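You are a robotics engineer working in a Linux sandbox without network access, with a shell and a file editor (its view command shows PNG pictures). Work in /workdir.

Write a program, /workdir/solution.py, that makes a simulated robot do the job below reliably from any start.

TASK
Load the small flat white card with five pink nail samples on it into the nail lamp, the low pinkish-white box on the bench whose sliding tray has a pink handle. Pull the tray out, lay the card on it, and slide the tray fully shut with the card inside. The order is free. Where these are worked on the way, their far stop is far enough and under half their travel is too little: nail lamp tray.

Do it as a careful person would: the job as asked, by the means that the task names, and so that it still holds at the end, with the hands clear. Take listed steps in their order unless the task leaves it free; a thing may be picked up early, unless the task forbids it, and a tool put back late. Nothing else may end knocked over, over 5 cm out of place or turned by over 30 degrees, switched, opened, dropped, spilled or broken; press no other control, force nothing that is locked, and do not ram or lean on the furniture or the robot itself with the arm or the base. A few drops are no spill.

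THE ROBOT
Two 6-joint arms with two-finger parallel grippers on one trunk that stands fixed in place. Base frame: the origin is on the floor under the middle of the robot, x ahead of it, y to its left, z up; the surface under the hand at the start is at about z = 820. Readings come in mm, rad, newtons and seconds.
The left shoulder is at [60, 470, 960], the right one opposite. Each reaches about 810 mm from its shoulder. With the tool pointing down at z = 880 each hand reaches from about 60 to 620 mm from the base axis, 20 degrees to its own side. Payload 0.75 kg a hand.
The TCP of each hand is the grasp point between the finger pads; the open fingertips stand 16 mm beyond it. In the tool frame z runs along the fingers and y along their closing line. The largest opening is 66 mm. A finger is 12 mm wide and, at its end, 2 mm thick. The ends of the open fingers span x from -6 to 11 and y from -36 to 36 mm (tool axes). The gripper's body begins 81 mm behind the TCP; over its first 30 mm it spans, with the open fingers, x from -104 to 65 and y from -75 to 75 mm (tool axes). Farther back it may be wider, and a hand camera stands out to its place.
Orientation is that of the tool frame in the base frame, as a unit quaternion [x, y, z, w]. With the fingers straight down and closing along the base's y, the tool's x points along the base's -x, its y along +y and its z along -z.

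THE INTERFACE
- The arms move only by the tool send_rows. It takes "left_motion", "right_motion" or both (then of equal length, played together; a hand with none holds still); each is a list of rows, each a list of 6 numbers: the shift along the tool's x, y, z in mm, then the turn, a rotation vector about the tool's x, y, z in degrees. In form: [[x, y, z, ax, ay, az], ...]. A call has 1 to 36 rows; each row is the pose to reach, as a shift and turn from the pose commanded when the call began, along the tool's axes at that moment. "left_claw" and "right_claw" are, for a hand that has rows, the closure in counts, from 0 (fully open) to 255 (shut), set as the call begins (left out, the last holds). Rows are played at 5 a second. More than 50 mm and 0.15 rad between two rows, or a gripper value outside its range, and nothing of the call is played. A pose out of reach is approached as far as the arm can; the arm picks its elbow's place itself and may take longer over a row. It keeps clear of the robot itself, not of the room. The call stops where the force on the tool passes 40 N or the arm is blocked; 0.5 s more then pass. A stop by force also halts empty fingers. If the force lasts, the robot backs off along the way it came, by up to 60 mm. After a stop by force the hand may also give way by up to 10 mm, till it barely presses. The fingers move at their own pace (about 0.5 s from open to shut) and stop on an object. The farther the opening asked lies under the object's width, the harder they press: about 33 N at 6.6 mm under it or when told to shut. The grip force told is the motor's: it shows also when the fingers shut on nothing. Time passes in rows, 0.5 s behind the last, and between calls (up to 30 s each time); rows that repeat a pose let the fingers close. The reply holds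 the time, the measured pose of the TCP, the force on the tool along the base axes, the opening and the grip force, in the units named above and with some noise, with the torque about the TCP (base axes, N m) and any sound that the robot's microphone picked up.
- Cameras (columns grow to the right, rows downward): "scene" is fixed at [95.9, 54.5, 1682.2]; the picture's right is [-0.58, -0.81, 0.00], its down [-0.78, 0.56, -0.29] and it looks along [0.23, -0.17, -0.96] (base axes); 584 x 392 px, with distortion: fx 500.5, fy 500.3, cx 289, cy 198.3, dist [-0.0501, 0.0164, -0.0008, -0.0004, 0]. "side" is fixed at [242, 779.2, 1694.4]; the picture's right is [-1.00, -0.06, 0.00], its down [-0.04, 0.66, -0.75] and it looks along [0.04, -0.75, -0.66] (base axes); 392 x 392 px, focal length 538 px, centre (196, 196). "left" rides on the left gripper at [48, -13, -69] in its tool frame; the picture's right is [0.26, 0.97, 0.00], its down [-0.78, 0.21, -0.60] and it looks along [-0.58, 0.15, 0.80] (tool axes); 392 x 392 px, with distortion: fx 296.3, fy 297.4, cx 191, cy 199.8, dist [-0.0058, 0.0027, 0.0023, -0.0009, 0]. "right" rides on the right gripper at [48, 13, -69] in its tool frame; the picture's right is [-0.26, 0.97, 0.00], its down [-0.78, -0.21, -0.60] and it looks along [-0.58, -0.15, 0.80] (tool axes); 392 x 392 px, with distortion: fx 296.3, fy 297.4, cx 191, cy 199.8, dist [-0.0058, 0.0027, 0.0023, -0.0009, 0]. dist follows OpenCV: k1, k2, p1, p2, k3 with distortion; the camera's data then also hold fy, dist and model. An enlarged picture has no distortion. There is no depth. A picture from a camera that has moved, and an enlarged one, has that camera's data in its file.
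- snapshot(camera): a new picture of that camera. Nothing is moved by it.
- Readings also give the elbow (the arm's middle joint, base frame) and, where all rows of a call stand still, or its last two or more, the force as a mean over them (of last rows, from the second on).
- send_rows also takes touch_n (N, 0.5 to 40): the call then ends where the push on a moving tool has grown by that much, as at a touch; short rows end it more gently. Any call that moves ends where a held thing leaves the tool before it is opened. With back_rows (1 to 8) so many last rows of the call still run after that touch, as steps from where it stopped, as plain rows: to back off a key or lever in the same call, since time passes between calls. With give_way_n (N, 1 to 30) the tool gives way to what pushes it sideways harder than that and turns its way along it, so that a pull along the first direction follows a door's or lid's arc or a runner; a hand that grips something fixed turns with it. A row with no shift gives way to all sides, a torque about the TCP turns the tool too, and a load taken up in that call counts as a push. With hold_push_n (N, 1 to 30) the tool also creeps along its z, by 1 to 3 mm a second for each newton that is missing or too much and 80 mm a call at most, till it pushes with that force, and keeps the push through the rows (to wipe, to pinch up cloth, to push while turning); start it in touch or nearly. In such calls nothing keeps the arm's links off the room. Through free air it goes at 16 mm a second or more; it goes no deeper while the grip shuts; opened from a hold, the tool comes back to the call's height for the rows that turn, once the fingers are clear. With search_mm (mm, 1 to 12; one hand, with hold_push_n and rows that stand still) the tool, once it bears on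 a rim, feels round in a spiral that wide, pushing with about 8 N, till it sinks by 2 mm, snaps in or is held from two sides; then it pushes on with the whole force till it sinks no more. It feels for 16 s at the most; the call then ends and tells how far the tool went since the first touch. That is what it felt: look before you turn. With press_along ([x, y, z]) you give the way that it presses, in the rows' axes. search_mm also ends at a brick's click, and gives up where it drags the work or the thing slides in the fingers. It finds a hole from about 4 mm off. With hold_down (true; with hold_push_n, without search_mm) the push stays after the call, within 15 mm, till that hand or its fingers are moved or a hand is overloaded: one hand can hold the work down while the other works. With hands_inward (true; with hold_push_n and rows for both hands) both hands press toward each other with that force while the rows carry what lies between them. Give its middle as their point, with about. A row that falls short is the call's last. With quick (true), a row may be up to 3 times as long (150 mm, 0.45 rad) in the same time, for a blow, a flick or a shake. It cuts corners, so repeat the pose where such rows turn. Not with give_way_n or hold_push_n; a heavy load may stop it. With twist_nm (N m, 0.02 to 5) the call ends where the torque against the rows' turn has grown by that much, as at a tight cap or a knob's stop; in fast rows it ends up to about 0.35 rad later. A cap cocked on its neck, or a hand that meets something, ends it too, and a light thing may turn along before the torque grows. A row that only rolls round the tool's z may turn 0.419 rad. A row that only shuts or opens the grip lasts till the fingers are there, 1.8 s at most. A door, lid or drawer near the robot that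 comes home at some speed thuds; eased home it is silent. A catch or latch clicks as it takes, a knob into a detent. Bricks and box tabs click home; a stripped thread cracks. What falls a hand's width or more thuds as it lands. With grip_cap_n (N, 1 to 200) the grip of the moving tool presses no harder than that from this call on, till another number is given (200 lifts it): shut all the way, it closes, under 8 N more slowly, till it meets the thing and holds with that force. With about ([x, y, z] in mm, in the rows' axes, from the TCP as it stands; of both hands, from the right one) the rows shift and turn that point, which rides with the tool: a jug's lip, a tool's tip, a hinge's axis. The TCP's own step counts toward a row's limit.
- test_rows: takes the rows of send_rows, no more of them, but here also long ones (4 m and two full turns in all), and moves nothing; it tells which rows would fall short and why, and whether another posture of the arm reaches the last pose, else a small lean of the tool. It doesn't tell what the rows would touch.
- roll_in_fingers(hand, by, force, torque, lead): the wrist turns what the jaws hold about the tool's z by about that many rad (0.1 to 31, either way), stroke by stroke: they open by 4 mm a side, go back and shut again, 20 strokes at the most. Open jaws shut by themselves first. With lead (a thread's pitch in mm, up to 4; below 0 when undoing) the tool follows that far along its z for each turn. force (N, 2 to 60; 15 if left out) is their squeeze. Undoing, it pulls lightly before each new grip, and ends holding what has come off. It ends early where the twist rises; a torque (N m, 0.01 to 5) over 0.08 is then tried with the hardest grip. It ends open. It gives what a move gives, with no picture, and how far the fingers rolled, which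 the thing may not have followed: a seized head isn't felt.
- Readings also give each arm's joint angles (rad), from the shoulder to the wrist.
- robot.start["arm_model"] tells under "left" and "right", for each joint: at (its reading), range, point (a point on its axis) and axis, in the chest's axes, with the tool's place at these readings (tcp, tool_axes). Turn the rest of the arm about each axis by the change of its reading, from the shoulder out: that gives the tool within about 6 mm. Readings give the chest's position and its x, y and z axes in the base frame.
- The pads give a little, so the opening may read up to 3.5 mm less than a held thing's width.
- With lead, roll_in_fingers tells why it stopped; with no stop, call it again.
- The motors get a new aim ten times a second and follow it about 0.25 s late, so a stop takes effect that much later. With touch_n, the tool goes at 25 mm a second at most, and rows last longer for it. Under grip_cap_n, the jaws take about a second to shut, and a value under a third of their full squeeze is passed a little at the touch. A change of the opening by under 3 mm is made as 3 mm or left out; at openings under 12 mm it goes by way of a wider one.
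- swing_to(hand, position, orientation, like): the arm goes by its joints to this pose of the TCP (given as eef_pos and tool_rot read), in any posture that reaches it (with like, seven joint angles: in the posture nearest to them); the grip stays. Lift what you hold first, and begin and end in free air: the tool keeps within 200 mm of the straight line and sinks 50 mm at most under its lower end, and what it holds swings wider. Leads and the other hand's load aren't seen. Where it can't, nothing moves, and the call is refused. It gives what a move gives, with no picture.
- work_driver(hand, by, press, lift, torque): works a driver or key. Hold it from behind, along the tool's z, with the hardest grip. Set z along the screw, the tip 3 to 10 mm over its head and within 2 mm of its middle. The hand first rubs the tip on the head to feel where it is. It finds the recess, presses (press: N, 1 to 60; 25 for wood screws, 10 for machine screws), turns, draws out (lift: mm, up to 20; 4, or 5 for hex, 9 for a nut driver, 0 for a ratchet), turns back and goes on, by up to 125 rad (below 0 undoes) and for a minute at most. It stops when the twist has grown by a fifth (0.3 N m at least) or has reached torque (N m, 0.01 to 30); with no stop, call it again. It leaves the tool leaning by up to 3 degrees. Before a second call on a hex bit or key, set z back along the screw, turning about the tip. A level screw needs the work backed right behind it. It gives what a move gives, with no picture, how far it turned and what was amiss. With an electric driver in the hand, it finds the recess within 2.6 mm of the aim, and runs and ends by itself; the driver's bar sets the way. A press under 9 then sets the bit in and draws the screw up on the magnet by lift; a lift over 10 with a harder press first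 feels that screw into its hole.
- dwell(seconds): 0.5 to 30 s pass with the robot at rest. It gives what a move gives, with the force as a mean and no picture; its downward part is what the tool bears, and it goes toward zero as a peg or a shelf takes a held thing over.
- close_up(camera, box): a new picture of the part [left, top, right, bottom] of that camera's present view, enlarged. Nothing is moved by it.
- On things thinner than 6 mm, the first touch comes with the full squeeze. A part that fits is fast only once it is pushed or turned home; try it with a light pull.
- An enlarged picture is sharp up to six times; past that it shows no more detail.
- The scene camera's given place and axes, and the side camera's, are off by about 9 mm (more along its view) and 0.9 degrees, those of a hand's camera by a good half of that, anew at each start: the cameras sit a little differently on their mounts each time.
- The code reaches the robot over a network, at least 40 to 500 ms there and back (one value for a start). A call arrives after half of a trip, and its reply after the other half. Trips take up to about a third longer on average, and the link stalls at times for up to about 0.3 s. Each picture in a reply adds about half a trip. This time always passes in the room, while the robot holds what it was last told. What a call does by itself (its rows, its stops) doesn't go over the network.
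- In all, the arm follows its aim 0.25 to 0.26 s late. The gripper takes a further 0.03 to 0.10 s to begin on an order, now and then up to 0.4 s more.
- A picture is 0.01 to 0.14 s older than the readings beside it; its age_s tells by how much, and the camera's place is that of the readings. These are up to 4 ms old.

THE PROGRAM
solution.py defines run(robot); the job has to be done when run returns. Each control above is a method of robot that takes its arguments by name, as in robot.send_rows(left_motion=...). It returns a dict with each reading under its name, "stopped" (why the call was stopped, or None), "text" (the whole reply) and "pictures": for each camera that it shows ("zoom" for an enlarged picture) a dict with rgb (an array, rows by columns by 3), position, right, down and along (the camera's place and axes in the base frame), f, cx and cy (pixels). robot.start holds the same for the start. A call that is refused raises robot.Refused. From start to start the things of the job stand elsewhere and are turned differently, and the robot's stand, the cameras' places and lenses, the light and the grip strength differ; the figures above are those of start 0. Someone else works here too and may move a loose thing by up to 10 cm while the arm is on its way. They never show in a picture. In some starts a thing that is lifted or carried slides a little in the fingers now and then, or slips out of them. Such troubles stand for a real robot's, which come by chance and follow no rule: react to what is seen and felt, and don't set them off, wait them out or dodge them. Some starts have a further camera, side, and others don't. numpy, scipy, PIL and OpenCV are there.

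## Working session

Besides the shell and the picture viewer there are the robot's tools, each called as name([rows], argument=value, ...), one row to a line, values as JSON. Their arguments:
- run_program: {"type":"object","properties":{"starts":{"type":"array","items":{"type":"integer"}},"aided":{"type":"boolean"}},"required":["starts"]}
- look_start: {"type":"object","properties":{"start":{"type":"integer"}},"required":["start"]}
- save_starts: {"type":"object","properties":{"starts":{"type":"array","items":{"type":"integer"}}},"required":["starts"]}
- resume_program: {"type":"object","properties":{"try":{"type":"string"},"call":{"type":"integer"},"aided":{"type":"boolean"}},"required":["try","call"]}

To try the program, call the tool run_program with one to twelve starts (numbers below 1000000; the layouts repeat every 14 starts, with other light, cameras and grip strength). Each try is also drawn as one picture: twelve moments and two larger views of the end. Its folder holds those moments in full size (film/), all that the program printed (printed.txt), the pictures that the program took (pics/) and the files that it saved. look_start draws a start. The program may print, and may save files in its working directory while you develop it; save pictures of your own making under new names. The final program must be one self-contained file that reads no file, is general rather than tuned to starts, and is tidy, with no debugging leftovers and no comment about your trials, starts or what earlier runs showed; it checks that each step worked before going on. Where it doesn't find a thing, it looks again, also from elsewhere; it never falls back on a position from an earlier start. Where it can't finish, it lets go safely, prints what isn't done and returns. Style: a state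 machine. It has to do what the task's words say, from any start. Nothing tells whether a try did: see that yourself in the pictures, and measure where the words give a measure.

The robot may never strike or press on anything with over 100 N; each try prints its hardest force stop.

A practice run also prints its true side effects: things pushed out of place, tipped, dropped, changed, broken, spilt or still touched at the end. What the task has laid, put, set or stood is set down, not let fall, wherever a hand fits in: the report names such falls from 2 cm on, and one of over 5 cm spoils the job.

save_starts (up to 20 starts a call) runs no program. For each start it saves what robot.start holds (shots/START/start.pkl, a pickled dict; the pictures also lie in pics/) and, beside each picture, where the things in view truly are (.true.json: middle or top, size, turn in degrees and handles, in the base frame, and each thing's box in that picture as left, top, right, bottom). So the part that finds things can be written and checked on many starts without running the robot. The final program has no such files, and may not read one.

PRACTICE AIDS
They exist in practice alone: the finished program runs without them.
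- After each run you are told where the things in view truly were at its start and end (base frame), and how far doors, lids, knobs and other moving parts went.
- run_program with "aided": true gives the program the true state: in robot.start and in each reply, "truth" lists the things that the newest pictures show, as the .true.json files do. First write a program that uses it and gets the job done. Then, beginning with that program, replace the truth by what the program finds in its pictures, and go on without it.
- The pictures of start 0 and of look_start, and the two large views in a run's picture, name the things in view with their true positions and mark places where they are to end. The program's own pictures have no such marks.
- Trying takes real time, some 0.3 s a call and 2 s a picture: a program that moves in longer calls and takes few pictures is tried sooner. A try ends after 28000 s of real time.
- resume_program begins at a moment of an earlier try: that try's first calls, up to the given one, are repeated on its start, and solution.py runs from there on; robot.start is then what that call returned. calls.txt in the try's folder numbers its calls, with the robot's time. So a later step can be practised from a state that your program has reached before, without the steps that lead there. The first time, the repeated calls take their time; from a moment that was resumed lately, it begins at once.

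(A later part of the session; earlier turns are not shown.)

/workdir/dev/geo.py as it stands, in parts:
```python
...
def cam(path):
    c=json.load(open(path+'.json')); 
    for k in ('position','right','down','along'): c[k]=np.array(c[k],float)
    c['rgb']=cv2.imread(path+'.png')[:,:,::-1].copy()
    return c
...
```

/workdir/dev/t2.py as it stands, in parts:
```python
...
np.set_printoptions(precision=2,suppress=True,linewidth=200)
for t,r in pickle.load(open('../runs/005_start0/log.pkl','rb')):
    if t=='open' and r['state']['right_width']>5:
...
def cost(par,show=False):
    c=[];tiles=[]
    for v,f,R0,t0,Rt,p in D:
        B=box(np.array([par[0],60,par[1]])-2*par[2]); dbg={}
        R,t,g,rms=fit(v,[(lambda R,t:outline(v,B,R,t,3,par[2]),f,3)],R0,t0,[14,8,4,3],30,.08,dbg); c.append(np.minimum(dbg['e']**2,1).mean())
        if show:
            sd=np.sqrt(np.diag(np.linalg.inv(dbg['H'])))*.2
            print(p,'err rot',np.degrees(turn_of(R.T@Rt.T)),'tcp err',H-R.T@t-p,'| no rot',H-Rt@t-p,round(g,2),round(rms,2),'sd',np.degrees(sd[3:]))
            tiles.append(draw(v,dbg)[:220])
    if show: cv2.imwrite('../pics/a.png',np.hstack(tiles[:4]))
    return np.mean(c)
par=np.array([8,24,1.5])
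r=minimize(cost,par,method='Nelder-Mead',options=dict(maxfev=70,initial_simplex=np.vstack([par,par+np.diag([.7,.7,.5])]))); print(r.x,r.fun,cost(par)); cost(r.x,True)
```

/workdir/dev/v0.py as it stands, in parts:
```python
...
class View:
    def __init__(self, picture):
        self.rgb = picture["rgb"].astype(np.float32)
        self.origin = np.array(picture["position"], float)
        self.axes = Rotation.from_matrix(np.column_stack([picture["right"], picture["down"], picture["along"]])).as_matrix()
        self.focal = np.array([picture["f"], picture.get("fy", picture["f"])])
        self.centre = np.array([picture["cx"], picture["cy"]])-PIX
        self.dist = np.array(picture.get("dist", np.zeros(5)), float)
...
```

View /workdir/pics/a.png

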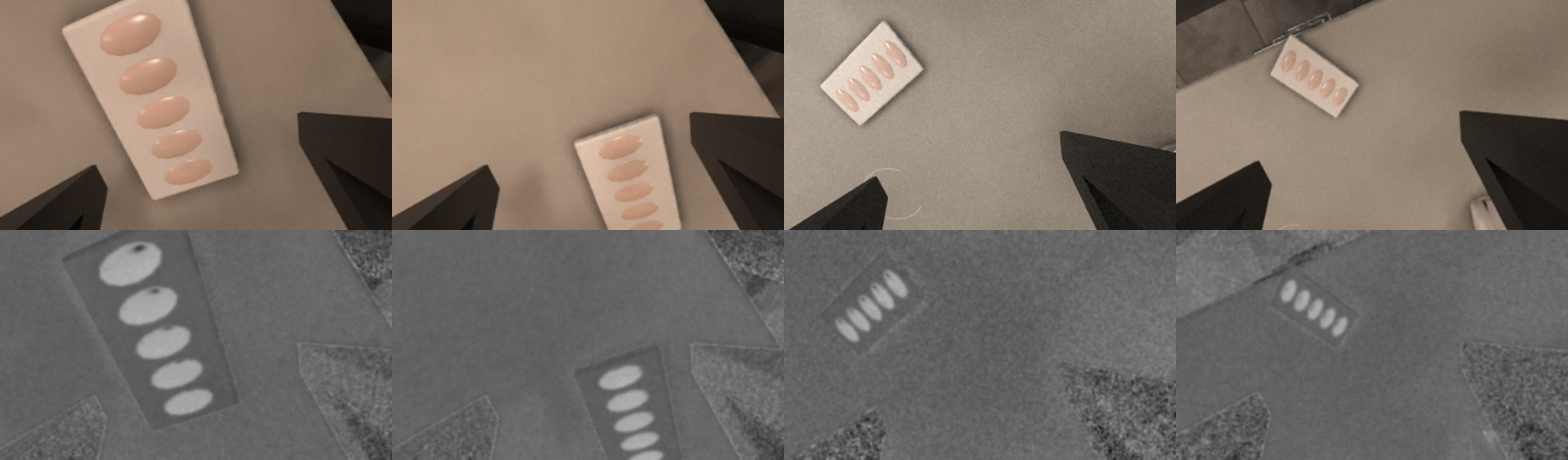

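```bash
cd /workdir/dev; cat > p1_head.py <<'E'
"""Load the nail sample card into the nail lamp.

One hand picks the card up by its long edges, the other pulls the tray out by its handle, the
card is laid on the tray and the tray is pushed shut. The fixed cameras tell roughly where things
are; each hand then measures its work with its own camera. Lengths are in mm, poses are 4 x 4.
"""
import itertools
import math
from collections import Counter, namedtuple

import cv2
import numpy as np
from scipy.ndimage import gaussian_filter1d
from scipy.spatial.transform import Rotation

BENCH_Z = 820.0
WORK_AREA = (150.0, 850.0, -650.0, 650.0)

# Card frame: in the middle of its underside, x along the row of nails.
CARD_SIZE = np.array([80.0, 45.0, 4.0])
NAIL_RADII = np.array([5.0, 12.0, 2.0])
NAIL_PLACES = (-30.0, -15.0, 0.0, 15.0, 30.0)

# Lamp frame: on the bench under the shut handle, x into the lamp.
# The tray frame is the same, but rides with the tray.
LAMP_SIZE, LAMP_CENTRE = np.array([160.0, 190.0, 92.0]), np.array([88.0, 0.0, 46.0])
LAMP_TOP = 88.0
DISPLAY_SIZE, DISPLAY_CENTRE = np.array([20.0, 40.0, 0.0]), np.array([53.0, 20.0, 88.0])
BUTTON_RADIUS, BUTTON_CENTRE = 9.0, np.array([53.0, -50.0, 90.0])
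HANDLE_SIZE, HANDLE_CENTRE = np.array([7.0, 60.0, 24.0]), np.array([0.0, 0.0, 25.0])
BED_SIZE, BED_CENTRE = np.array([120.0, 150.0, 3.0]), np.array([73.0, 0.0, 10.5])
BED_TOP = 12.0
TRAVEL = 115.0

# Tool frame.
OPENING = 66.0
TIP = np.array([2.5, 0.0, 16.0])
TIP_HALF_WIDTH = 5.0


# ---------------------------------------------------------------- geometry

def rotation(vector):
    return cv2.Rodrigues(np.asarray(vector, float))[0]


def turn_of(matrix):
    return Rotation.from_matrix(matrix[:3, :3]).as_rotvec()


def pose(position=(0, 0, 0), matrix=np.eye(3)):
    result = np.eye(4)
    result[:3, :3], result[:3, 3] = matrix, position
    return result


def flat_pose(x, y, z, yaw=0.0):
    return pose((x, y, z), rotation((0, 0, yaw)))


def yaw_of(frame):
    return math.atan2(frame[1, 0], frame[0, 0])


def inverse(frame):
    return pose(-frame[:3, :3].T @ frame[:3, 3], frame[:3, :3].T)


def carry(frame, points):
    return np.asarray(points) @ frame[:3, :3].T + frame[:3, 3]


def difference(start, end):
    """Shift and turn from one pose to another, along the base axes."""
    return np.r_[end[:3, 3] - start[:3, 3], turn_of(end[:3, :3] @ start[:3, :3].T)]


def nudged(frame, change):
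    return pose(frame[:3, 3] + change[:3], rotation(change[3:]) @ frame[:3, :3])


def sphere(count):
    k = np.arange(count) + 0.5
    z, around = 1 - 2 * k / count, k * math.pi * (3 - math.sqrt(5))
    return np.c_[np.sqrt(1 - z * z) * np.cos(around), np.sqrt(1 - z * z) * np.sin(around), z]


def box(size, centre, rounding=0.0):
    corners = np.array(list(itertools.product((-0.5, 0.5), repeat=3))) * (size - 2 * rounding)
    if rounding:
        corners = (corners[:, None] + rounding * sphere(80)).reshape(-1, 3)
    return corners + centre


def ring(radii, centre):
    around = np.linspace(0, 2 * math.pi, 48, endpoint=False)
    return np.c_[radii[0] * np.cos(around), radii[1] * np.sin(around), 0 * around] + centre


def nail(x):
    return np.vstack([ring(NAIL_RADII * math.cos(a), (x, 0, CARD_SIZE[2] + NAIL_RADII[2] * math.sin(a)))
                      for a in np.linspace(0, 1.3, 7)])


def finger(sign, opening, length):
    """Corners of the wedge that makes up the last `length` of a finger."""
    return np.array([[TIP[0] + flank * TIP_HALF_WIDTH + slope * back,
                      sign * (opening / 2 + 0.082 * back + outer * (1.7 + 0.335 * back)),
                      TIP[2] - back]
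                     for flank, slope in ((-1, -0.326), (1, 0.208))
                     for outer in (0, 1) for back in (0, length)])
E
cat > p2_vision.py <<'E'


# ---------------------------------------------------------------- seeing

# A convex body, the channel in which it stands out, and the z from which on its outline counts.
Part = namedtuple("Part", "points channel above", defaults=[-np.inf])
Fit = namedtuple("Fit", "pose support")

CARD_PARTS = [Part(nail(x), "pink") for x in NAIL_PLACES] + [
    Part(box(CARD_SIZE, (0, 0, CARD_SIZE[2] / 2), 1.0), "light", CARD_SIZE[2] - 1.3)]
HANDLE_PARTS = [Part(box(HANDLE_SIZE, HANDLE_CENTRE, 2.0), "pink")]
LAMP_PARTS = [Part(box(DISPLAY_SIZE, DISPLAY_CENTRE), "green"),
              Part(np.vstack([ring([BUTTON_RADIUS] * 2, BUTTON_CENTRE + (0, 0, z)) for z in (-2, 2)]), "pink")]

# A thing seen from above: patches of (outline, log brightness, log redness), painted in order.
Pattern = namedtuple("Pattern", "patches height grain full_turn")
CARD_PATTERN = Pattern([(box(CARD_SIZE + 12, 0), 0.0, 0.0), (box(CARD_SIZE, 0), 0.3, -0.02)]
                       + [(nail(x), 0.2, 0.12) for x in NAIL_PLACES], CARD_SIZE[2], 1.5, math.pi)
LAMP_PATTERN = Pattern([(box(np.array([90.0, 160.0, 0.0]), (65, 0, 0)), 0.0, 0.0),
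                        (LAMP_PARTS[0].points, -0.3, -0.17), (LAMP_PARTS[1].points, -0.3, 0.25)],
                       LAMP_TOP, 3.0, 2 * math.pi)


def sample(image, pixels):
    pixels = pixels.astype(np.float32)
    return cv2.remap(image, pixels[..., 0], pixels[..., 1], cv2.INTER_LINEAR,
                     borderMode=cv2.BORDER_CONSTANT, borderValue=[np.nan] * 4)


class View:
    """A picture and the camera that took it."""

    def __init__(self, picture):
        axes = np.column_stack([picture["right"], picture["down"], picture["along"]])
        self.pose = pose(picture["position"], Rotation.from_matrix(axes).as_matrix())
        self.focal = np.array([picture["f"], picture.get("fy", picture["f"])])
        self.centre = np.array([picture["cx"], picture["cy"]]) - 0.5
        self.dist = picture.get("dist", np.zeros(5))
        rgb = cv2.GaussianBlur(picture["rgb"].astype(np.float32), (0, 0), 0.6)
        self.size = np.array(rgb.shape[1::-1])
        light, pink = rgb.mean(2), rgb[..., 0] - rgb[..., 1]
        level = float(np.percentile(light, 75)) + 10
        cast = float(np.median((pink / (light + 10))[light > 0.5 * level]))
        pink = (pink - cast * light) / level
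        self.channels = {"light": light / level, "dark": -light / level, "pink": 2 * pink, "green": -2 * pink,
                         "brightness": np.log((light + 10) / level),
                         "redness": np.log((rgb[..., 0] + 20) / (rgb[..., 1] + 20)) - cast}

    def project(self, points):
        local = carry(inverse(self.pose), points)
        depth = np.maximum(local[..., 2], 1e-3)
        x, y = np.clip(local[..., 0] / depth, -1.5, 1.5), np.clip(local[..., 1] / depth, -1.5, 1.5)
        k1, k2, p1, p2, k3 = self.dist
        r2 = x * x + y * y
        gain = 1 + r2 * (k1 + r2 * (k2 + r2 * k3))
        return np.stack([x * gain + 2 * p1 * x * y + p2 * (r2 + 2 * x * x),
                         y * gain + 2 * p2 * x * y + p1 * (r2 + 2 * y * y)], -1) * self.focal + self.centre

    def scale(self, point):
        """Pixels to the millimetre at a point."""
        return self.focal[0] / max(carry(inverse(self.pose), point)[2], 1.0)

    def hide(self, points):
        """Blank out what a convex body covers."""
        mask = np.zeros(self.size[::-1], np.uint8)
        cv2.fillConvexPoly(mask, cv2.convexHull(self.project(points).astype(np.int32)), 1)
        mask = cv2.dilate(mask, np.ones((7, 7), np.uint8)) > 0
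        for image in self.channels.values():
            image[mask] = np.nan

    def outline(self, part, frame):
        """Points along a part's silhouette, in its own frame, and their outward normals in the picture."""
        pixels = self.project(carry(frame, part.points))
        first = cv2.convexHull(pixels.astype(np.float32), returnPoints=False).ravel()
        second = np.roll(first, -1)
        sides = pixels[second] - pixels[first]
        lengths = np.linalg.norm(sides, axis=1) + 1e-9
        ends = np.cumsum(lengths)
        along = np.linspace(0, ends[-1], int(np.clip(ends[-1] / 4, 12, 200)), endpoint=False)
        side = np.searchsorted(ends, along, side="right")
        rest = ((ends[side] - along) / lengths[side])[:, None]
        points = rest * part.points[first[side]] + (1 - rest) * part.points[second[side]]
        normals = sides[side, ::-1] * (1, -1) / lengths[side, None]
        keep = points[:, 2] > part.above
        return points[keep], normals[keep]

    def edges(self, channel, pixels, normals, span):
        """How far along each normal the channel falls most steeply, whether it clearly does,
        and whether the place is in sight at all."""
        steps = np.arange(-span - 4, span + 4.01, 0.5)
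        lines = pixels[:, None] + steps[None, :, None] * normals[:, None]
        across = (normals[:, ::-1] * (1, -1))[:, None]
        profile = sum(sample(self.channels[channel], lines + k * across) for k in (-1.5, 0, 1.5)) / 3
        fall = -2 * gaussian_filter1d(profile, 2, axis=1, order=1, truncate=3)
        in_sight = np.isfinite(fall[:, len(steps) // 2])
        fall = np.nan_to_num(fall)
        best = 8 + np.argmax(fall[:, 8:-8] * np.exp(-0.4 * (steps[8:-8] / span) ** 2), axis=1)
        before, peak, after = (fall[np.arange(len(best)), best + k] for k in (-1, 0, 1))
        fraction = np.clip(0.5 * (before - after) / np.minimum(before - 2 * peak + after, -1e-9), -1, 1)
        return steps[best] + 0.5 * fraction, (peak > 0.018) & (before * after > 0), in_sight

    def fit(self, parts, guess, reach, shift_doubt, turn_doubt):
        """Move the parts from a guessed pose, at most `reach` off, until their outlines lie on edges.

        The doubts (mm and rad, along the guess's axes) tie the result to the guess. The support is
        the share of the outline in sight that has found its edge; hidden outline counts a little
        against it."""
        pivot = np.vstack([part.points for part in parts]).mean(0)
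        anchor = guess @ pose(pivot)
        tie = np.kron(np.eye(2), guess[:3, :3].T) / np.r_[np.broadcast_to(shift_doubt, 3),
                                                         np.broadcast_to(turn_doubt, 3)][:, None]
        frame, support = guess, 0.0
        for span in np.round(np.geomspace(np.clip(reach * self.scale(anchor[:3, 3]), 3, 40), 3, 5)):
            found, total = [], 0
            for part in parts:
                points, normals = self.outline(part, frame)
                if len(points):
                    pixels = self.project(carry(frame, points))
                    offsets, clear, in_sight = self.edges(part.channel, pixels, normals, span)
                    found.append(np.c_[points - pivot, normals, pixels + offsets[:, None] * normals][clear])
                    total += np.where(in_sight | clear, 1.0, 0.3).sum()
            if sum(map(len, found)) < 12:
                return Fit(guess, 0.0)
            points, normals, targets = np.split(np.vstack(found), (3, 5), axis=1)
            centred = frame @ pose(pivot)
            for softness in np.geomspace(span, max(1.0, span / 5), 4):
                world = carry(centred, points)
                pixels = self.project(world)
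                misses = ((targets - pixels) * normals).sum(1)
                slopes = np.stack([((self.project(world + 0.01 * axis) - pixels) * normals).sum(1) / 0.01
                                   for axis in np.eye(3)], 1)
                slopes = np.c_[slopes, np.cross(world - centred[:3, 3], slopes)]
                weights = 1 / (1 + (misses / softness) ** 2) ** 2
                centred = nudged(centred, np.linalg.solve(
                    slopes.T @ (slopes * weights[:, None]) + tie.T @ tie,
                    slopes.T @ (weights * misses) - tie.T @ tie @ difference(anchor, centred)))
            frame = centred @ pose(-pivot)
            support = (np.abs(misses) < 1.5).sum() / total
        return Fit(frame, support)

    def search(self, pattern, floor, area, count):
        """Likeliest poses of a pattern on the plane of `floor`, within an area of that frame,
        as (score, pose), best first."""
        xs, ys = np.arange(area[0], area[1], pattern.grain), np.arange(area[2], area[3], pattern.grain)
        pixels = self.project(carry(floor, np.stack([*np.meshgrid(xs, ys), np.full((len(ys), len(xs)),
                                                                                  pattern.height)], -1)))
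        weight = np.array([1.0, 3.0], np.float32)
        plan = np.dstack([np.clip(sample(self.channels["brightness"], pixels), -0.5, 0.6),
                          np.clip(sample(self.channels["redness"], pixels), -0.2, 0.3)]) * weight
        plan = np.nan_to_num(plan)
        middle = np.append(pattern.patches[0][0].mean(0)[:2], 0)
        half = int(np.linalg.norm((pattern.patches[0][0] - middle)[:, :2], axis=1).max() / pattern.grain) + 1
        scores, yaws = np.zeros(plan.shape[:2]), np.zeros(plan.shape[:2])
        for yaw in np.arange(0, pattern.full_turn - 1e-6, math.radians(7.5)):
            canvas = np.zeros((2 * half + 1, 2 * half + 1, 3), np.float32)
            for points, brightness, redness in pattern.patches:
                corners = ((points - middle) @ rotation((0, 0, yaw)).T)[:, :2] / pattern.grain + half
                cv2.fillConvexPoly(canvas, cv2.convexHull(np.round(16 * corners).astype(np.int32)),
                                   (brightness, redness, 1.0), shift=4)
            mask = canvas[..., 2] / canvas[..., 2].sum()
            model = cv2.GaussianBlur(canvas[..., :2], (0, 0), 0.7) * weight
            model -= (model * mask[..., None]).sum((0, 1))
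            agreement = sum(cv2.filter2D(plan[..., k], -1, model[..., k] * mask) for k in (0, 1))
            spread = cv2.filter2D((plan ** 2).sum(2), -1, mask) - (cv2.filter2D(plan, -1, mask) ** 2).sum(2)
            score = agreement / np.sqrt((np.maximum(spread, 0) + 0.004) * ((model ** 2).sum(2) * mask).sum())
            yaws[score > scores], scores = yaw, np.maximum(scores, score)
        found = []
        for _ in range(count):
            row, column = np.unravel_index(scores.argmax(), scores.shape)
            found.append((scores[row, column],
                          floor @ flat_pose(xs[column], ys[row], 0, yaws[row, column]) @ pose(-middle)))
            cv2.circle(scores, (int(column), int(row)), half // 2, 0, -1)
        return found
E
cat > dbg.py <<'E'
import cv2, numpy as np
def draw(S,view,rgb,items,k=1):
    im=cv2.resize((255*(rgb[:,:,::-1]/255.)**.8).astype(np.uint8),None,fx=k,fy=k,interpolation=cv2.INTER_CUBIC)
    for parts,frame in items:
        for part in parts:
            P,N=view.outline(part,frame)
            if len(P):
                for q in view.project(S.carry(frame,P)): cv2.circle(im,tuple(int(round((v+.5)*k-.5)) for v in q),0 if k==1 else 1,(0,255,0),-1)
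    return im
def sheet(tiles,out,cols=4):
    h=max(t.shape[0] for t in tiles); w=max(t.shape[1] for t in tiles)
    W=np.zeros((h*((len(tiles)+cols-1)//cols),w*min(cols,len(tiles)),3),np.uint8)
    for i,t in enumerate(tiles): W[h*(i//cols):h*(i//cols)+t.shape[0],w*(i%cols):w*(i%cols)+t.shape[1]]=t
    cv2.imwrite(out,W)
E
cat p1_head.py p2_vision.py > S.py
cat > t4.py <<'E'
import pickle,os,json,glob,time,sys
import S; from S import *
np.set_printoptions(precision=1,suppress=True,linewidth=200)
ss=sorted(int(x) for x in os.listdir('../shots'))
for s in ss:
    th={}
    for f in glob.glob(f'../shots/{s}/pics/*.true.json'):
        for t in json.load(open(f))['things']: th.setdefault(t['name'],t)
    d=pickle.load(open(f'../shots/{s}/start.pkl','rb')); out=f'{s:3d}'
    for camn in ('scene','side'):
        v=View(d['pictures'][camn]); t0=time.time()
        for pat,true in ((CARD_PATTERN,np.array(th['nail sample card']['centre'])),(LAMP_PATTERN,np.array(th['nail lamp tray']['handles'][0]))):
            c=v.search(pat,flat_pose(0,0,BENCH_Z),WORK_AREA,3)
            out+=' | '+' '.join('%.2f%s'%(sc,'*' if np.linalg.norm(P[:2,3]-true[:2])<50 else ' ') for sc,P in c)
        out+=' %.1fs'%(time.time()-t0)
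    print(out)
E
python3 t4.py
```

```text
  0 | 0.76* 0.44* 0.43  | 0.79* 0.43  0.40  3.0s | 0.38  0.37  0.36  | 0.77* 0.51  0.49  3.0s
  1 | 0.56* 0.38  0.37  | 0.81* 0.51  0.48  2.9s | 0.67* 0.43  0.42  | 0.76* 0.45  0.45  2.9s
  2 | 0.50* 0.40  0.40  | 0.83* 0.41  0.40  2.9s | 0.80* 0.47* 0.45* | 0.74* 0.55  0.53  2.9s
  3 | 0.78* 0.45* 0.42* | 0.79* 0.51  0.45  2.9s | 0.81* 0.46  0.46  | 0.76* 0.51  0.46  2.9s
  4 | 0.76* 0.43* 0.40  | 0.83* 0.55  0.52  3.0s | 0.79* 0.45* 0.42* | 0.81* 0.50  0.48  3.0s
  5 | 0.66* 0.47* 0.40  | 0.79* 0.57  0.42  3.1s | 0.42* 0.40* 0.35  | 0.74* 0.49  0.47  3.0s
  6 | 0.65* 0.45* 0.38  | 0.80* 0.44  0.41  3.0s | 0.41  0.40  0.40  | 0.64* 0.45  0.45  2.9s
  7 | 0.45* 0.41  0.39  | 0.83* 0.52  0.49  3.0s | 0.78* 0.48* 0.43  | 0.82* 0.49  0.48  2.9s
  8 | 0.75* 0.46* 0.41* | 0.81* 0.42  0.41  3.0s | 0.77* 0.49* 0.39* | 0.82* 0.53  0.47  3.0s
  9 | 0.61* 0.45* 0.39  | 0.76* 0.47  0.46  3.0s | 0.77* 0.48  0.46* | 0.42  0.39* 0.39  2.9s
 10 | 0.64* 0.38  0.38  | 0.50* 0.42  0.41  3.0s | 0.79* 0.46* 0.41* | 0.72* 0.50  0.48  3.0s
 11 | 0.58* 0.41  0.39* | 0.83* 0.63  0.57  3.0s | 0.70* 0.44* 0.37  | 0.81* 0.54  0.51  3.1s
 15 | 0.39  0.38  0.37  | 0.77* 0.50  0.47  3.0s | 0.82* 0.48* 0.43* | 0.77* 0.41  0.41  3.0s
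 16 | 0.71* 0.43  0.43* | 0.84* 0.61  0.54  3.0s | 0.79* 0.48* 0.45* | 0.84* 0.52  0.47  2.9s
 17 | 0.41  0.39  0.38  | 0.83* 0.43  0.40  2.9s | 0.83* 0.48* 0.46* | 0.70* 0.54  0.49  2.8s
 18 | 0.69* 0.40  0.39  | 0.79* 0.49  0.48  2.9s | 0.83* 0.48* 0.46  | 0.46  0.46  0.44  2.9s
 19 | 0.80* 0.47* 0.44* | 0.77* 0.43  0.42  2.9s | 0.78* 0.42  0.40* | 0.74* 0.49  0.45  2.9s
 20 | 0.81* 0.46* 0.45* | 0.75* 0.50  0.46  2.9s | 0.68* 0.40* 0.37  | 0.81* 0.52  0.47  2.9s
 21 | 0.74* 0.45* 0.42  | 0.83* 0.50  0.47  2.9s | 0.77* 0.47* 0.46  | 0.51  0.50  0.48  2.9s
 22 | 0.76* 0.45* 0.41* | 0.77* 0.50  0.49  3.0s | 0.77* 0.47  0.46  | 0.44  0.43  0.43  3.0s
 23 | 0.78* 0.48* 0.45* | 0.82* 0.45  0.43  3.0s | 0.69* 0.43* 0.36* | 0.81* 0.52  0.49  3.0s
 24 | 0.75* 0.43* 0.41  | 0.78* 0.51  0.48  3.0s | 0.65* 0.44  0.42  | 0.71* 0.46  0.44  2.9s
 25 | 0.80* 0.47* 0.46* | 0.84* 0.65  0.57  3.0s | 0.78* 0.47  0.44* | 0.83* 0.57  0.50  3.0s
 26 | 0.74* 0.44* 0.40  | 0.81* 0.58  0.56  3.0s | 0.79* 0.47* 0.43* | 0.79* 0.51  0.44  3.1s
 27 | 0.76* 0.43* 0.40  | 0.83* 0.51  0.48  3.0s | 0.75* 0.44* 0.38* | 0.53  0.49* 0.49  3.0s
```

```bash
cd /workdir/dev; cat > t5.py <<'E'
import pickle,os,json,glob,time,sys
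import S; from S import *
from dbg import *
import geo
from scipy.optimize import minimize
np.set_printoptions(precision=2,suppress=True,linewidth=200)
D=[]
def add(pic,c):
    v=View(pic); best=None
    for lean in (-5,0,5):
        o=v.pose[:3,3]; R=rotation(v.pose[:3,0]*math.radians(lean)); floor=pose(o-R@o,R)@flat_pose(c[0],c[1],820)
        f=v.search(CARD_PATTERN,floor,(-110,110,-110,110),1)[0]
        if best is None or f[0]>best[0]: best=f
    F=v.fit(CARD_PARTS,best[1],5,20,.08)
    print('%.2f %.2f'%(best[0],F.support),F.pose[:3,3],np.degrees(turn_of(F.pose@inverse(flat_pose(0,0,0,yaw_of(F.pose))))), 'scale %.1f'%v.scale(F.pose[:3,3]))
    if F.support>.5: D.append((v,pic['rgb'],F.pose))
for n in ('018','021'): add(geo.cam(f'../runs/003_start0/pics/{n}_right'),(312,-202))
add(geo.cam('../runs/003_start0/pics/023_right'),(301,-270))
add(geo.cam('../runs/003_start0/pics/003_zoom'),(312,-202))
for s,c in ((1,(425,-180)),(2,(390,-181)),(5,(354,-266)),(6,(458,-227)),(7,(271,-170)),(9,(452,-133))): add(geo.cam(f'../shots/{s}/pics/000_right'),c)
def parts(par):
    a,b,h,r,dz,pitch=par
    nl=lambda x:np.vstack([ring(np.array([a,b])*math.cos(t),(x,0,4+dz+h*math.sin(t))) for t in np.linspace(0,1.3,7)])
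    return [Part(nl(k*pitch),'pink') for k in range(-2,3)]+[Part(box(CARD_SIZE,(0,0,2),r),'light',2.7)]
def resid(v,parts,P):
    out=[]
    for p in parts:
        X,N=v.outline(p,P)
        off,clear,_=v.edges(p.channel,v.project(carry(P,X)),N,3); out.append(off[clear])
    return out
def cost(par):
    return np.mean([np.minimum(np.concatenate(resid(v,parts(par),v.fit(parts(par),P,1,20,.08).pose))**2,1).mean() for v,_,P in D[:4]])
par=np.array([5,12,2,1,0,15.])
r=minimize(cost,par,method='Nelder-Mead',options=dict(maxfev=150,initial_simplex=np.vstack([par,par+np.diag([.3,-.7,.4,-.4,.3,.05])]))); print(r.x,r.fun,cost(par))
sheet([draw(S,v,rgb,[(parts(r.x),v.fit(parts(r.x),P,1,20,.08).pose)],2)[y:y+420,x:x+520] for (v,rgb,P),(x,y) in zip(D[1:4],((200,190),(60,0),(320,160)))],'../pics/a.png',3)
pic=geo.cam('../runs/003_start0/pics/002_zoom'); v=View(pic); L=flat_pose(496,66,820)
for nm,p in (('disp',LAMP_PARTS[:1]),('button',LAMP_PARTS[1:]),('handle',HANDLE_PARTS)):
    F=v.fit(p,L,8,[20,20,.01],[1e-4,1e-4,.1 if nm!='button' else 1e-4]); print(nm,F.support,F.pose[:3,3],np.degrees(yaw_of(F.pose)),[np.mean(x) for x in resid(v,p,F.pose)])
E
time python3 t5.py
```

```text
0.80 1.00 [ 313.13 -196.79  819.89] [-0.13 -2.62 -0.02] scale 1.3
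0.80 1.00 [ 309.72 -195.83  820.43] [-0.14 -2.73 -0.02] scale 1.7
0.78 0.69 [ 301.96 -264.71  821.4 ] [-0.66 -1.26  0.  ] scale 2.4
0.73 0.71 [ 324.9  -182.34  821.82] [ 1.04  3.26 -0.02] scale 3.0
0.82 1.00 [ 427.3  -185.32  826.53] [ 0.08 -0.71 -0.  ] scale 1.0
0.77 1.00 [ 374.55 -163.33  816.89] [ 0.49  0.39 -0.  ] scale 0.8
0.75 1.00 [ 366.88 -274.67  813.71] [-2.04 -1.75  0.02] scale 1.2
0.82 1.00 [ 461.93 -218.75  814.4 ] [-0.15  1.54  0.01] scale 1.0
0.78 0.98 [ 280.48 -187.04  821.85] [-0.69  3.24 -0.04] scale 1.0
0.80 0.99 [ 445.35 -132.67  826.29] [3.2  1.25 0.03] scale 1.0
[ 5.82 11.64  1.43  1.67  0.48 14.99] 0.06359891876227872 0.3938036372786866
disp 1.0 [497.83  66.9  820.  ] -0.8421517916168544 [np.float64(-0.09994500702413828)]
button 1.0 [496.62  65.96 820.  ] 1.0925072327054494e-06 [np.float64(-0.7341671353488257)]
handle 1.0 [494.89  67.16 820.  ] -0.6455814737747728 [np.float64(0.3556118092879101)]
real	0m18.476s
user	0m18.390s
sys	0m0.160s
```

View /workdir/pics/a.png

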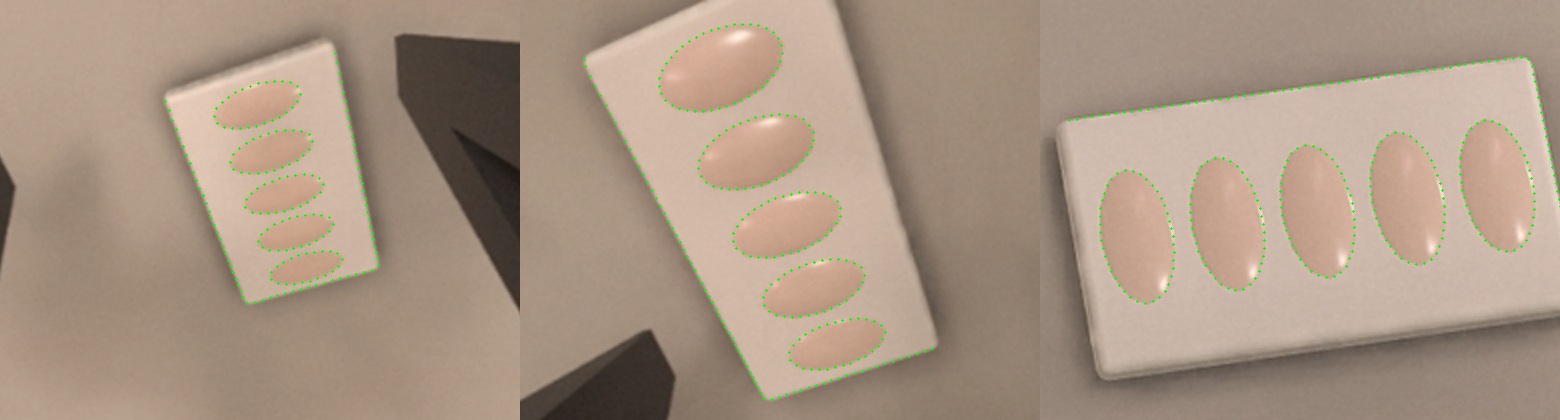

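```bash
cd /workdir/dev; python3 - <<'E'
s=open('p1_head.py').read()
s=s.replace("NAIL_RADII = np.array([5.0, 12.0, 2.0])","NAIL_RADII = np.array([5.85, 11.7, 1.5])").replace("(x, 0, CARD_SIZE[2] + NAIL_RADII[2] * math.sin(a))","(x, 0, NAIL_Z + NAIL_RADII[2] * math.sin(a))").replace("NAIL_PLACES = (-30.0, -15.0, 0.0, 15.0, 30.0)","NAIL_PLACES, NAIL_Z = (-30.0, -15.0, 0.0, 15.0, 30.0), 4.5")
s=s.replace("BUTTON_RADIUS, BUTTON_CENTRE = 9.0,","BUTTON_RADIUS, BUTTON_CENTRE = 8.7,")
open('p1_head.py','w').write(s)
s=open('p2_vision.py').read()
s=s.replace("CARD_SIZE[2] / 2), 1.0), \"light\", CARD_SIZE[2] - 1.3)","CARD_SIZE[2] / 2), 1.5), \"light\", CARD_SIZE[2] - 1.6)")
s=s.replace("""LAMP_TOP, 3.0, 2 * math.pi)
""","""LAMP_TOP, 3.0, 2 * math.pi)
# The handle is sought on the upright plane of its face.
HANDLE_FACE = pose(HANDLE_CENTRE, np.array([[0.0, 0.0, -1.0], [-1.0, 0.0, 0.0], [0.0, 1.0, 0.0]]))
HANDLE_PATTERN = Pattern([(box(np.array([84.0, 48.0, 0.0]), 0), 0.0, 0.0),
                          (box(np.array([60.0, 27.0, 0.0]), 0), -0.1, 0.3)], 0.0, 1.5, 0.1)
""")
open('p2_vision.py','w').write(s)
E
cat > p3_arm.py <<'E'


# ---------------------------------------------------------------- moving

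# Half of each joint's dead band: how far its aim runs ahead before friction lets it follow.
JOINT_PLAY = np.array([0.003, 0.015, 0.008, 0.002, 0.004, 0.003])
MAX_ROWS, MAX_ROW_TURN = 36, 0.12
FAST, GENTLE, SLOW = 42.0, 20.0, 7.0
OPEN, SHUT = 0, 255


def tool_pose(tip, yaw=0.0, lean=0.0):
    """The tool with the middle of its fingertips at a point, leaning from upright towards `yaw`."""
    matrix = rotation((0, 0, yaw)) @ rotation((0, math.pi - lean, 0))
    return pose(tip, matrix) @ pose(-TIP)


class Arm:
    """One arm with its gripper and camera.

    Its poses are where the tool is believed to be: the reading, corrected by the error last
    seen through the camera."""

    def __init__(self, robot, side):
        self.robot, self.side = robot, side
        start, model = robot.start, robot.start["arm_model"][side]
        chest = pose(start["chest position"], Rotation.from_matrix(np.transpose(start["chest axes"])).as_matrix())
        self.used = [k for k, axis in enumerate(model["axis"]) if np.any(axis)]
        self.model_joints = np.array(model["at"])[self.used]
        self.limits = np.array(model["range"])[self.used]
        self.points = carry(chest, model["point"])[self.used]
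        self.axes = np.array(model["axis"])[self.used] @ chest[:3, :3].T
        self.model_tool = chest @ pose(model["tcp"], Rotation.from_matrix(np.transpose(model["tool_axes"])).as_matrix())
        self.shoulder, elbow, wrist = self.points[[1, 2, 4]]
        self.length = np.linalg.norm(elbow - self.shoulder) + np.linalg.norm(wrist - elbow)
        self.wrist_in_tool = carry(inverse(self.model_tool), wrist)
        self.outward = math.copysign(1.0, self.shoulder[1])

        self.error, self.registered = np.zeros(6), False
        self.lead = np.zeros(6)
        self.note(start)
        self.told_mount = inverse(self.reading) @ View(start["pictures"][side]).pose
        self.mount, self.mount_support = self.told_mount, 0.0

    def note(self, reply):
        self.reading = pose(reply[f"{self.side}_eef_pos"], Rotation.from_quat(reply[f"{self.side}_tool_rot"]).as_matrix())
        self.joints = np.array(reply[f"{self.side}_joint angles"])[self.used]
        self.opening = reply[f"{self.side}_width"]

    @property
    def pose(self):
        return nudged(self.reading, self.error)

    def register(self, seen, actual):
        """Correct the belief by a thing that was seen at one pose and is at another."""
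        self.error = difference(self.reading, actual @ inverse(seen) @ self.pose)
        self.registered = True

    # Kinematics, in the frame of the readings.

    def forward(self, joints):
        link, axes, points = np.eye(4), [], []
        for axis, point, angle in zip(self.axes, self.points, joints - self.model_joints):
            axes.append(link[:3, :3] @ axis)
            points.append(carry(link, point))
            link = link @ pose(point, rotation(axis * angle)) @ pose(-point)
        tool = link @ self.model_tool
        return tool, np.vstack([np.cross(axes, tool[:3, 3] - points).T, np.transpose(axes)])

    @staticmethod
    def joint_change(jacobian, change):
        weight = np.array([1, 1, 1, 200, 200, 200])
        jacobian = jacobian * weight[:, None]
        return np.linalg.solve(jacobian.T @ jacobian + 4 * np.eye(6), jacobian.T @ (change * weight))

    def solve(self, target, joints):
        for _ in range(30):
            tool, jacobian = self.forward(joints)
            change = self.joint_change(jacobian, difference(tool, target))
            joints = joints + change / max(1.0, np.abs(change).max() / 0.3)
            if np.abs(change).max() < 1e-4:
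                break
        return joints, jacobian

    def ease(self, goal):
        """How comfortably a pose is reached: mm to spare before the arm is stretched out, its
        wrist straight or a joint at its limit."""
        target = nudged(goal, -self.error)
        spare = self.length - np.linalg.norm(carry(target, self.wrist_in_tool) - self.shoulder)
        if spare <= 0:
            return spare
        joints = self.model_joints
        for share in (0.25, 0.5, 0.75, 1.0):
            joints, _ = self.solve(nudged(self.model_tool, share * difference(self.model_tool, target)), joints)
        free = np.delete(np.minimum(joints - self.limits[:, 0], self.limits[:, 1] - joints), 2).min()
        return min(spare, 200 * free, 200 * (joints[4] - 0.15))

    # Motion.

    def send(self, goal, step=FAST, claw=None, pause=1, **options):
        """One straight move towards a pose, with each joint's dead band taken up first.
        Returns why it was stopped, or None."""
        before, target = self.reading, nudged(goal, -self.error)
        _, jacobian = self.solve(target, self.joints)
        wanted = self.joint_change(jacobian, difference(before, target))
        lead = np.where(np.abs(wanted) > 0.0012, np.sign(wanted) * JOINT_PLAY, self.lead)
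        aim, end = nudged(before, self.forward(self.joints)[1] @ self.lead), nudged(target, jacobian @ lead)
        way = difference(before, target)
        rest = difference(nudged(aim, way), end)
        count = max(np.linalg.norm(way[:3]) / step, np.linalg.norm(way[3:]) / (MAX_ROW_TURN * min(1.0, step / 30)), 1)
        count = min(math.ceil(count) + (count > 3), MAX_ROWS - pause - 1)
        speeds = np.ones(count)
        speeds[[0, -1]] = 0.5
        rows = []
        for k, share in enumerate(np.cumsum(speeds) / speeds.sum()):
            change = difference(aim, nudged(nudged(aim, share * way), min(1.0, (k + 1) / min(count, 4)) * rest))
            rows.append(np.r_[change[:3] @ aim[:3, :3], change[3:] @ aim[:3, :3]])
        rows = within_row_limits(rows)[:MAX_ROWS - pause]
        options[f"{self.side}_motion"] = rows + rows[-1:] * pause
        if claw is not None:
            options[f"{self.side}_claw"] = claw
        reply = self.robot.send_rows(**options)
        self.note(reply)
        if reply["stopped"]:
            self.lead = np.zeros(6)
        else:
            left_over = self.joint_change(jacobian, difference(self.reading, end))
            went = self.joint_change(jacobian, difference(before, self.reading))
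            self.lead = np.where(went * np.sign(lead) > 0.004, lead, np.clip(left_over, -JOINT_PLAY, JOINT_PLAY))
        return reply["stopped"]

    def miss(self, goal):
        """How far the tool is from a pose; a degree counts as a millimetre."""
        change = difference(self.pose, goal)
        return max(np.linalg.norm(change[:3]), math.degrees(np.linalg.norm(change[3:])))

    def reach(self, goal, step=FAST, within=10.0, tries=4):
        """Move to a pose, again if the soft joints leave it short. Returns whether it got there."""
        for _ in range(tries):
            if self.miss(goal) <= within or self.send(goal, step):
                break
        return self.miss(goal) <= within

    def grip(self, claw, cap=200):
        reply = self.robot.send_rows(**{f"{self.side}_motion": [[0.0] * 6] * 6, f"{self.side}_claw": claw},
                                     grip_cap_n=cap)
        self.note(reply)

    # The hand camera.

    def look(self):
        """A picture with the fingers blanked out, placed where the camera is believed to be."""
        picture = self.robot.snapshot(camera=self.side)["pictures"][self.side]
        view = View(picture)
        self.reading = view.pose @ inverse(self.told_mount)
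        if self.mount_support < 0.95 and self.opening > OPENING - 1:
            self.find_mount(View(picture))
        view.pose = self.pose @ self.mount
        for sign in (-1, 1):
            view.hide(carry(self.pose, finger(sign, self.opening, 60.0)))
        return view

    def find_mount(self, view):
        """Measure where the camera really sits by the open fingertips in its picture."""
        view.pose = self.told_mount
        parts = [Part(finger(sign, self.opening, 22.0), "dark", TIP[2] - 21.9) for sign in (-1, 1)]
        points, normals = map(np.vstack, zip(*(view.outline(part, np.eye(4)) for part in parts)))
        shifts = np.array(list(itertools.product(range(-16, 17), range(-16, 17), range(-15, 16, 3))))
        shifts = shifts @ view.pose[:3, :3].T
        pixels, brightness = view.project(points + shifts[:, None]), view.channels["brightness"]
        contrast = sample(brightness, pixels + 3 * normals) - sample(brightness, pixels - 3 * normals)
        best = shifts[np.nan_to_num(np.clip(contrast, -0.5, 0.5)).mean(1).argmax()]
        fit = view.fit(parts, pose(best), 2.0, 20.0, 0.02)
        if fit.support > max(self.mount_support, 0.6):
            self.mount, self.mount_support = inverse(fit.pose) @ self.told_mount, fit.support


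def within_row_limits(rows):
    """Rows of (mm, rad) as the robot takes them, with steps that are too long divided."""
    result, last = [], np.zeros(6)
    for row in rows:
        pieces = math.ceil(max(np.linalg.norm((row - last)[:3]) / 49, np.linalg.norm((row - last)[3:]) / 0.145, 1))
        for k in range(1, pieces + 1):
            piece = last + (row - last) * k / pieces
            result.append([*map(float, piece[:3]), *map(math.degrees, piece[3:])])
        last = row
    return result
E
cat > d_log.py <<'E'


# ======== development logging
import pickle
np.set_printoptions(precision=1, suppress=True, linewidth=200)
LOG = []
def _rpy(P):
    return np.degrees(Rotation.from_matrix(P[:3, :3]).as_euler('xyz'))
_send = Arm.send
def send(self, goal, step=FAST, claw=None, pause=1, **o):
    before = self.pose
    r = _send(self, goal, step, claw, pause, **o)
    d = difference(self.pose, goal)
    print('   send', self.side[0], 'tip', carry(goal, TIP), 'len %.0f' % np.linalg.norm(difference(before, goal)[:3]), 'left', d[:3], np.degrees(d[3:]), 'F', self.reply[self.side + '_wrist_force'], 'w', self.opening, 't', self.reply['time'], r or '', self.reply.get('sound', ''))
    return r
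Arm.send = send
_note = Arm.note
def note(self, reply):
    self.reply = reply; _note(self, reply)
    for l in reply['text'].split('\n'):
        if ':' not in l or 'sound' in l or 'hear' in l: print('   TEXT', l)
Arm.note = note
_grip = Arm.grip
def grip(self, *a, **k):
    _grip(self, *a, **k); print('   grip', self.side[0], a, self.opening, self.reply[self.side + '_grasp_force'])
Arm.grip = grip
_init = View.__init__
def init(self, picture):
    _init(self, picture); self.picture = picture; self.hidden = []
View.__init__ = init
_hide = View.hide
def hide(self, pts):
    self.hidden.append(pts); _hide(self, pts)
View.hide = hide
_fit = View.fit
def fit(self, parts, guess, *a):
    F = _fit(self, parts, guess, *a)
    name = next((k for k, v in globals().items() if k.endswith('_PARTS') and v is parts), 'other')
    print('   fit#%d' % len(LOG), name, '%.2f' % F.support, F.pose[:3, 3], _rpy(F.pose), 'moved', difference(guess, F.pose)[:3])
    LOG.append(dict(picture=self.picture, pose=self.pose, hidden=self.hidden, name=name, parts=[tuple(p) for p in parts] if name == 'other' else None, guess=guess, args=a, fit=tuple(F)))
    return F
View.fit = fit
_reg = Arm.register
def reg(self, *a):
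    _reg(self, *a); print('   error', self.side[0], self.error[:3], np.degrees(self.error[3:]))
Arm.register = reg
_run = run
def run(robot):
    try: _run(robot)
    finally: pickle.dump(LOG, open('log.pkl', 'wb'))
E
cat > e4.py <<'E'

def run(robot):
    L,R=Arm(robot,'left'),Arm(robot,'right')
    th={t['name']:t for t in robot.start['truth']}
    h=th['nail lamp tray']['handles'][0]; lamp=flat_pose(h[0],h[1],BENCH_Z)
    rest=lambda a:tool_pose(a.shoulder+(140,40*a.outward,105))
    R.reach(rest(R))
    lean=math.radians(35)
    def at(tray,back): return tray@tool_pose(HANDLE_CENTRE+(4,0,-4),0,lean)@pose((0,0,-back))
    def see(arm,tray,first=False):
        v=arm.look(); g=tray
        if first:
            sc,g=v.search(HANDLE_PATTERN,tray@HANDLE_FACE,(-90,90,-90,90),1)[0]; g=g@inverse(HANDLE_FACE); print('score',sc)
        F=v.fit(HANDLE_PARTS,g,8 if first else 5,30,.15 if first else .05)
        if F.support>.7: arm.register(F.pose,tray)
        return F
    out=lamp@pose((-TRAVEL,0,0))
    L.reach(at(out,110)); see(L,lamp,True)
    for k in range(2): L.reach(at(out,25),within=3); see(L,lamp,True)
    far=L.error.copy()
    L.reach(at(lamp,55),within=3); see(L,lamp,True)
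    for k in range(2): L.reach(at(lamp,26),GENTLE,within=.8); see(L,lamp)
    for b in (13,0): L.reach(at(lamp,b),SLOW,within=1,tries=2); see(L,lamp)
    L.grip(SHUT,20); L.look()
    near=L.error.copy(); held=inverse(lamp)@L.pose
    for s in (.33,.66,1.):
        L.error=near+s*(far-near); L.send(lamp@pose((-s*TRAVEL,0,0))@held,SLOW)
        print([t for t in robot.snapshot(camera='scene')['truth'] if t['name'] in('nail lamp','nail lamp tray')])
    L.grip(OPEN); L.look(); L.send(L.pose@pose((0,0,-40)),GENTLE); see(L,out,True)
    L.send(L.pose@pose((0,0,-70))); L.reach(rest(L))
    robot.close_up(camera='scene',box=[90,100,270,260])
    lean=math.radians(25); yaw=math.radians(60)
    for p in ((-130,-200,90),(-170,-110,45),(-110,-110,45),(-45,-150,45),(-45,-80,45),(-45,-20,45)):
        R.reach(lamp@tool_pose(p,yaw,lean),within=4); R.look()
    R.reach(lamp@tool_pose((-60,-200,90),yaw,lean))
E
cat p1_head.py p2_vision.py p3_arm.py e4.py d_log.py > ../solution.py; cat > show.py <<'E'
import pickle,sys
import S; from S import *; from dbg import *
LOG=pickle.load(open(sys.argv[1]+'/log.pkl','rb')); tiles=[]
for i in sys.argv[2:]:
    e=LOG[int(i)]; v=View(e['picture']); v.pose=e['pose']
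    parts=getattr(S,e['name']) if e['name']!='other' else [Part(*p) for p in e['parts']]
    im=draw(S,v,e['picture']['rgb'],[(parts,e['fit'][0])]); cv2.putText(im,f"#{i} {e['fit'][1]:.2f}",(3,12),0,.45,(0,255,255)); tiles.append(im)
sheet(tiles,'../pics/a.png',4 if max(t.shape[1] for t in tiles)<400 else 3)
E
cat p1_head.py p2_vision.py p3_arm.py > S.py
```

```text
(no output)
```

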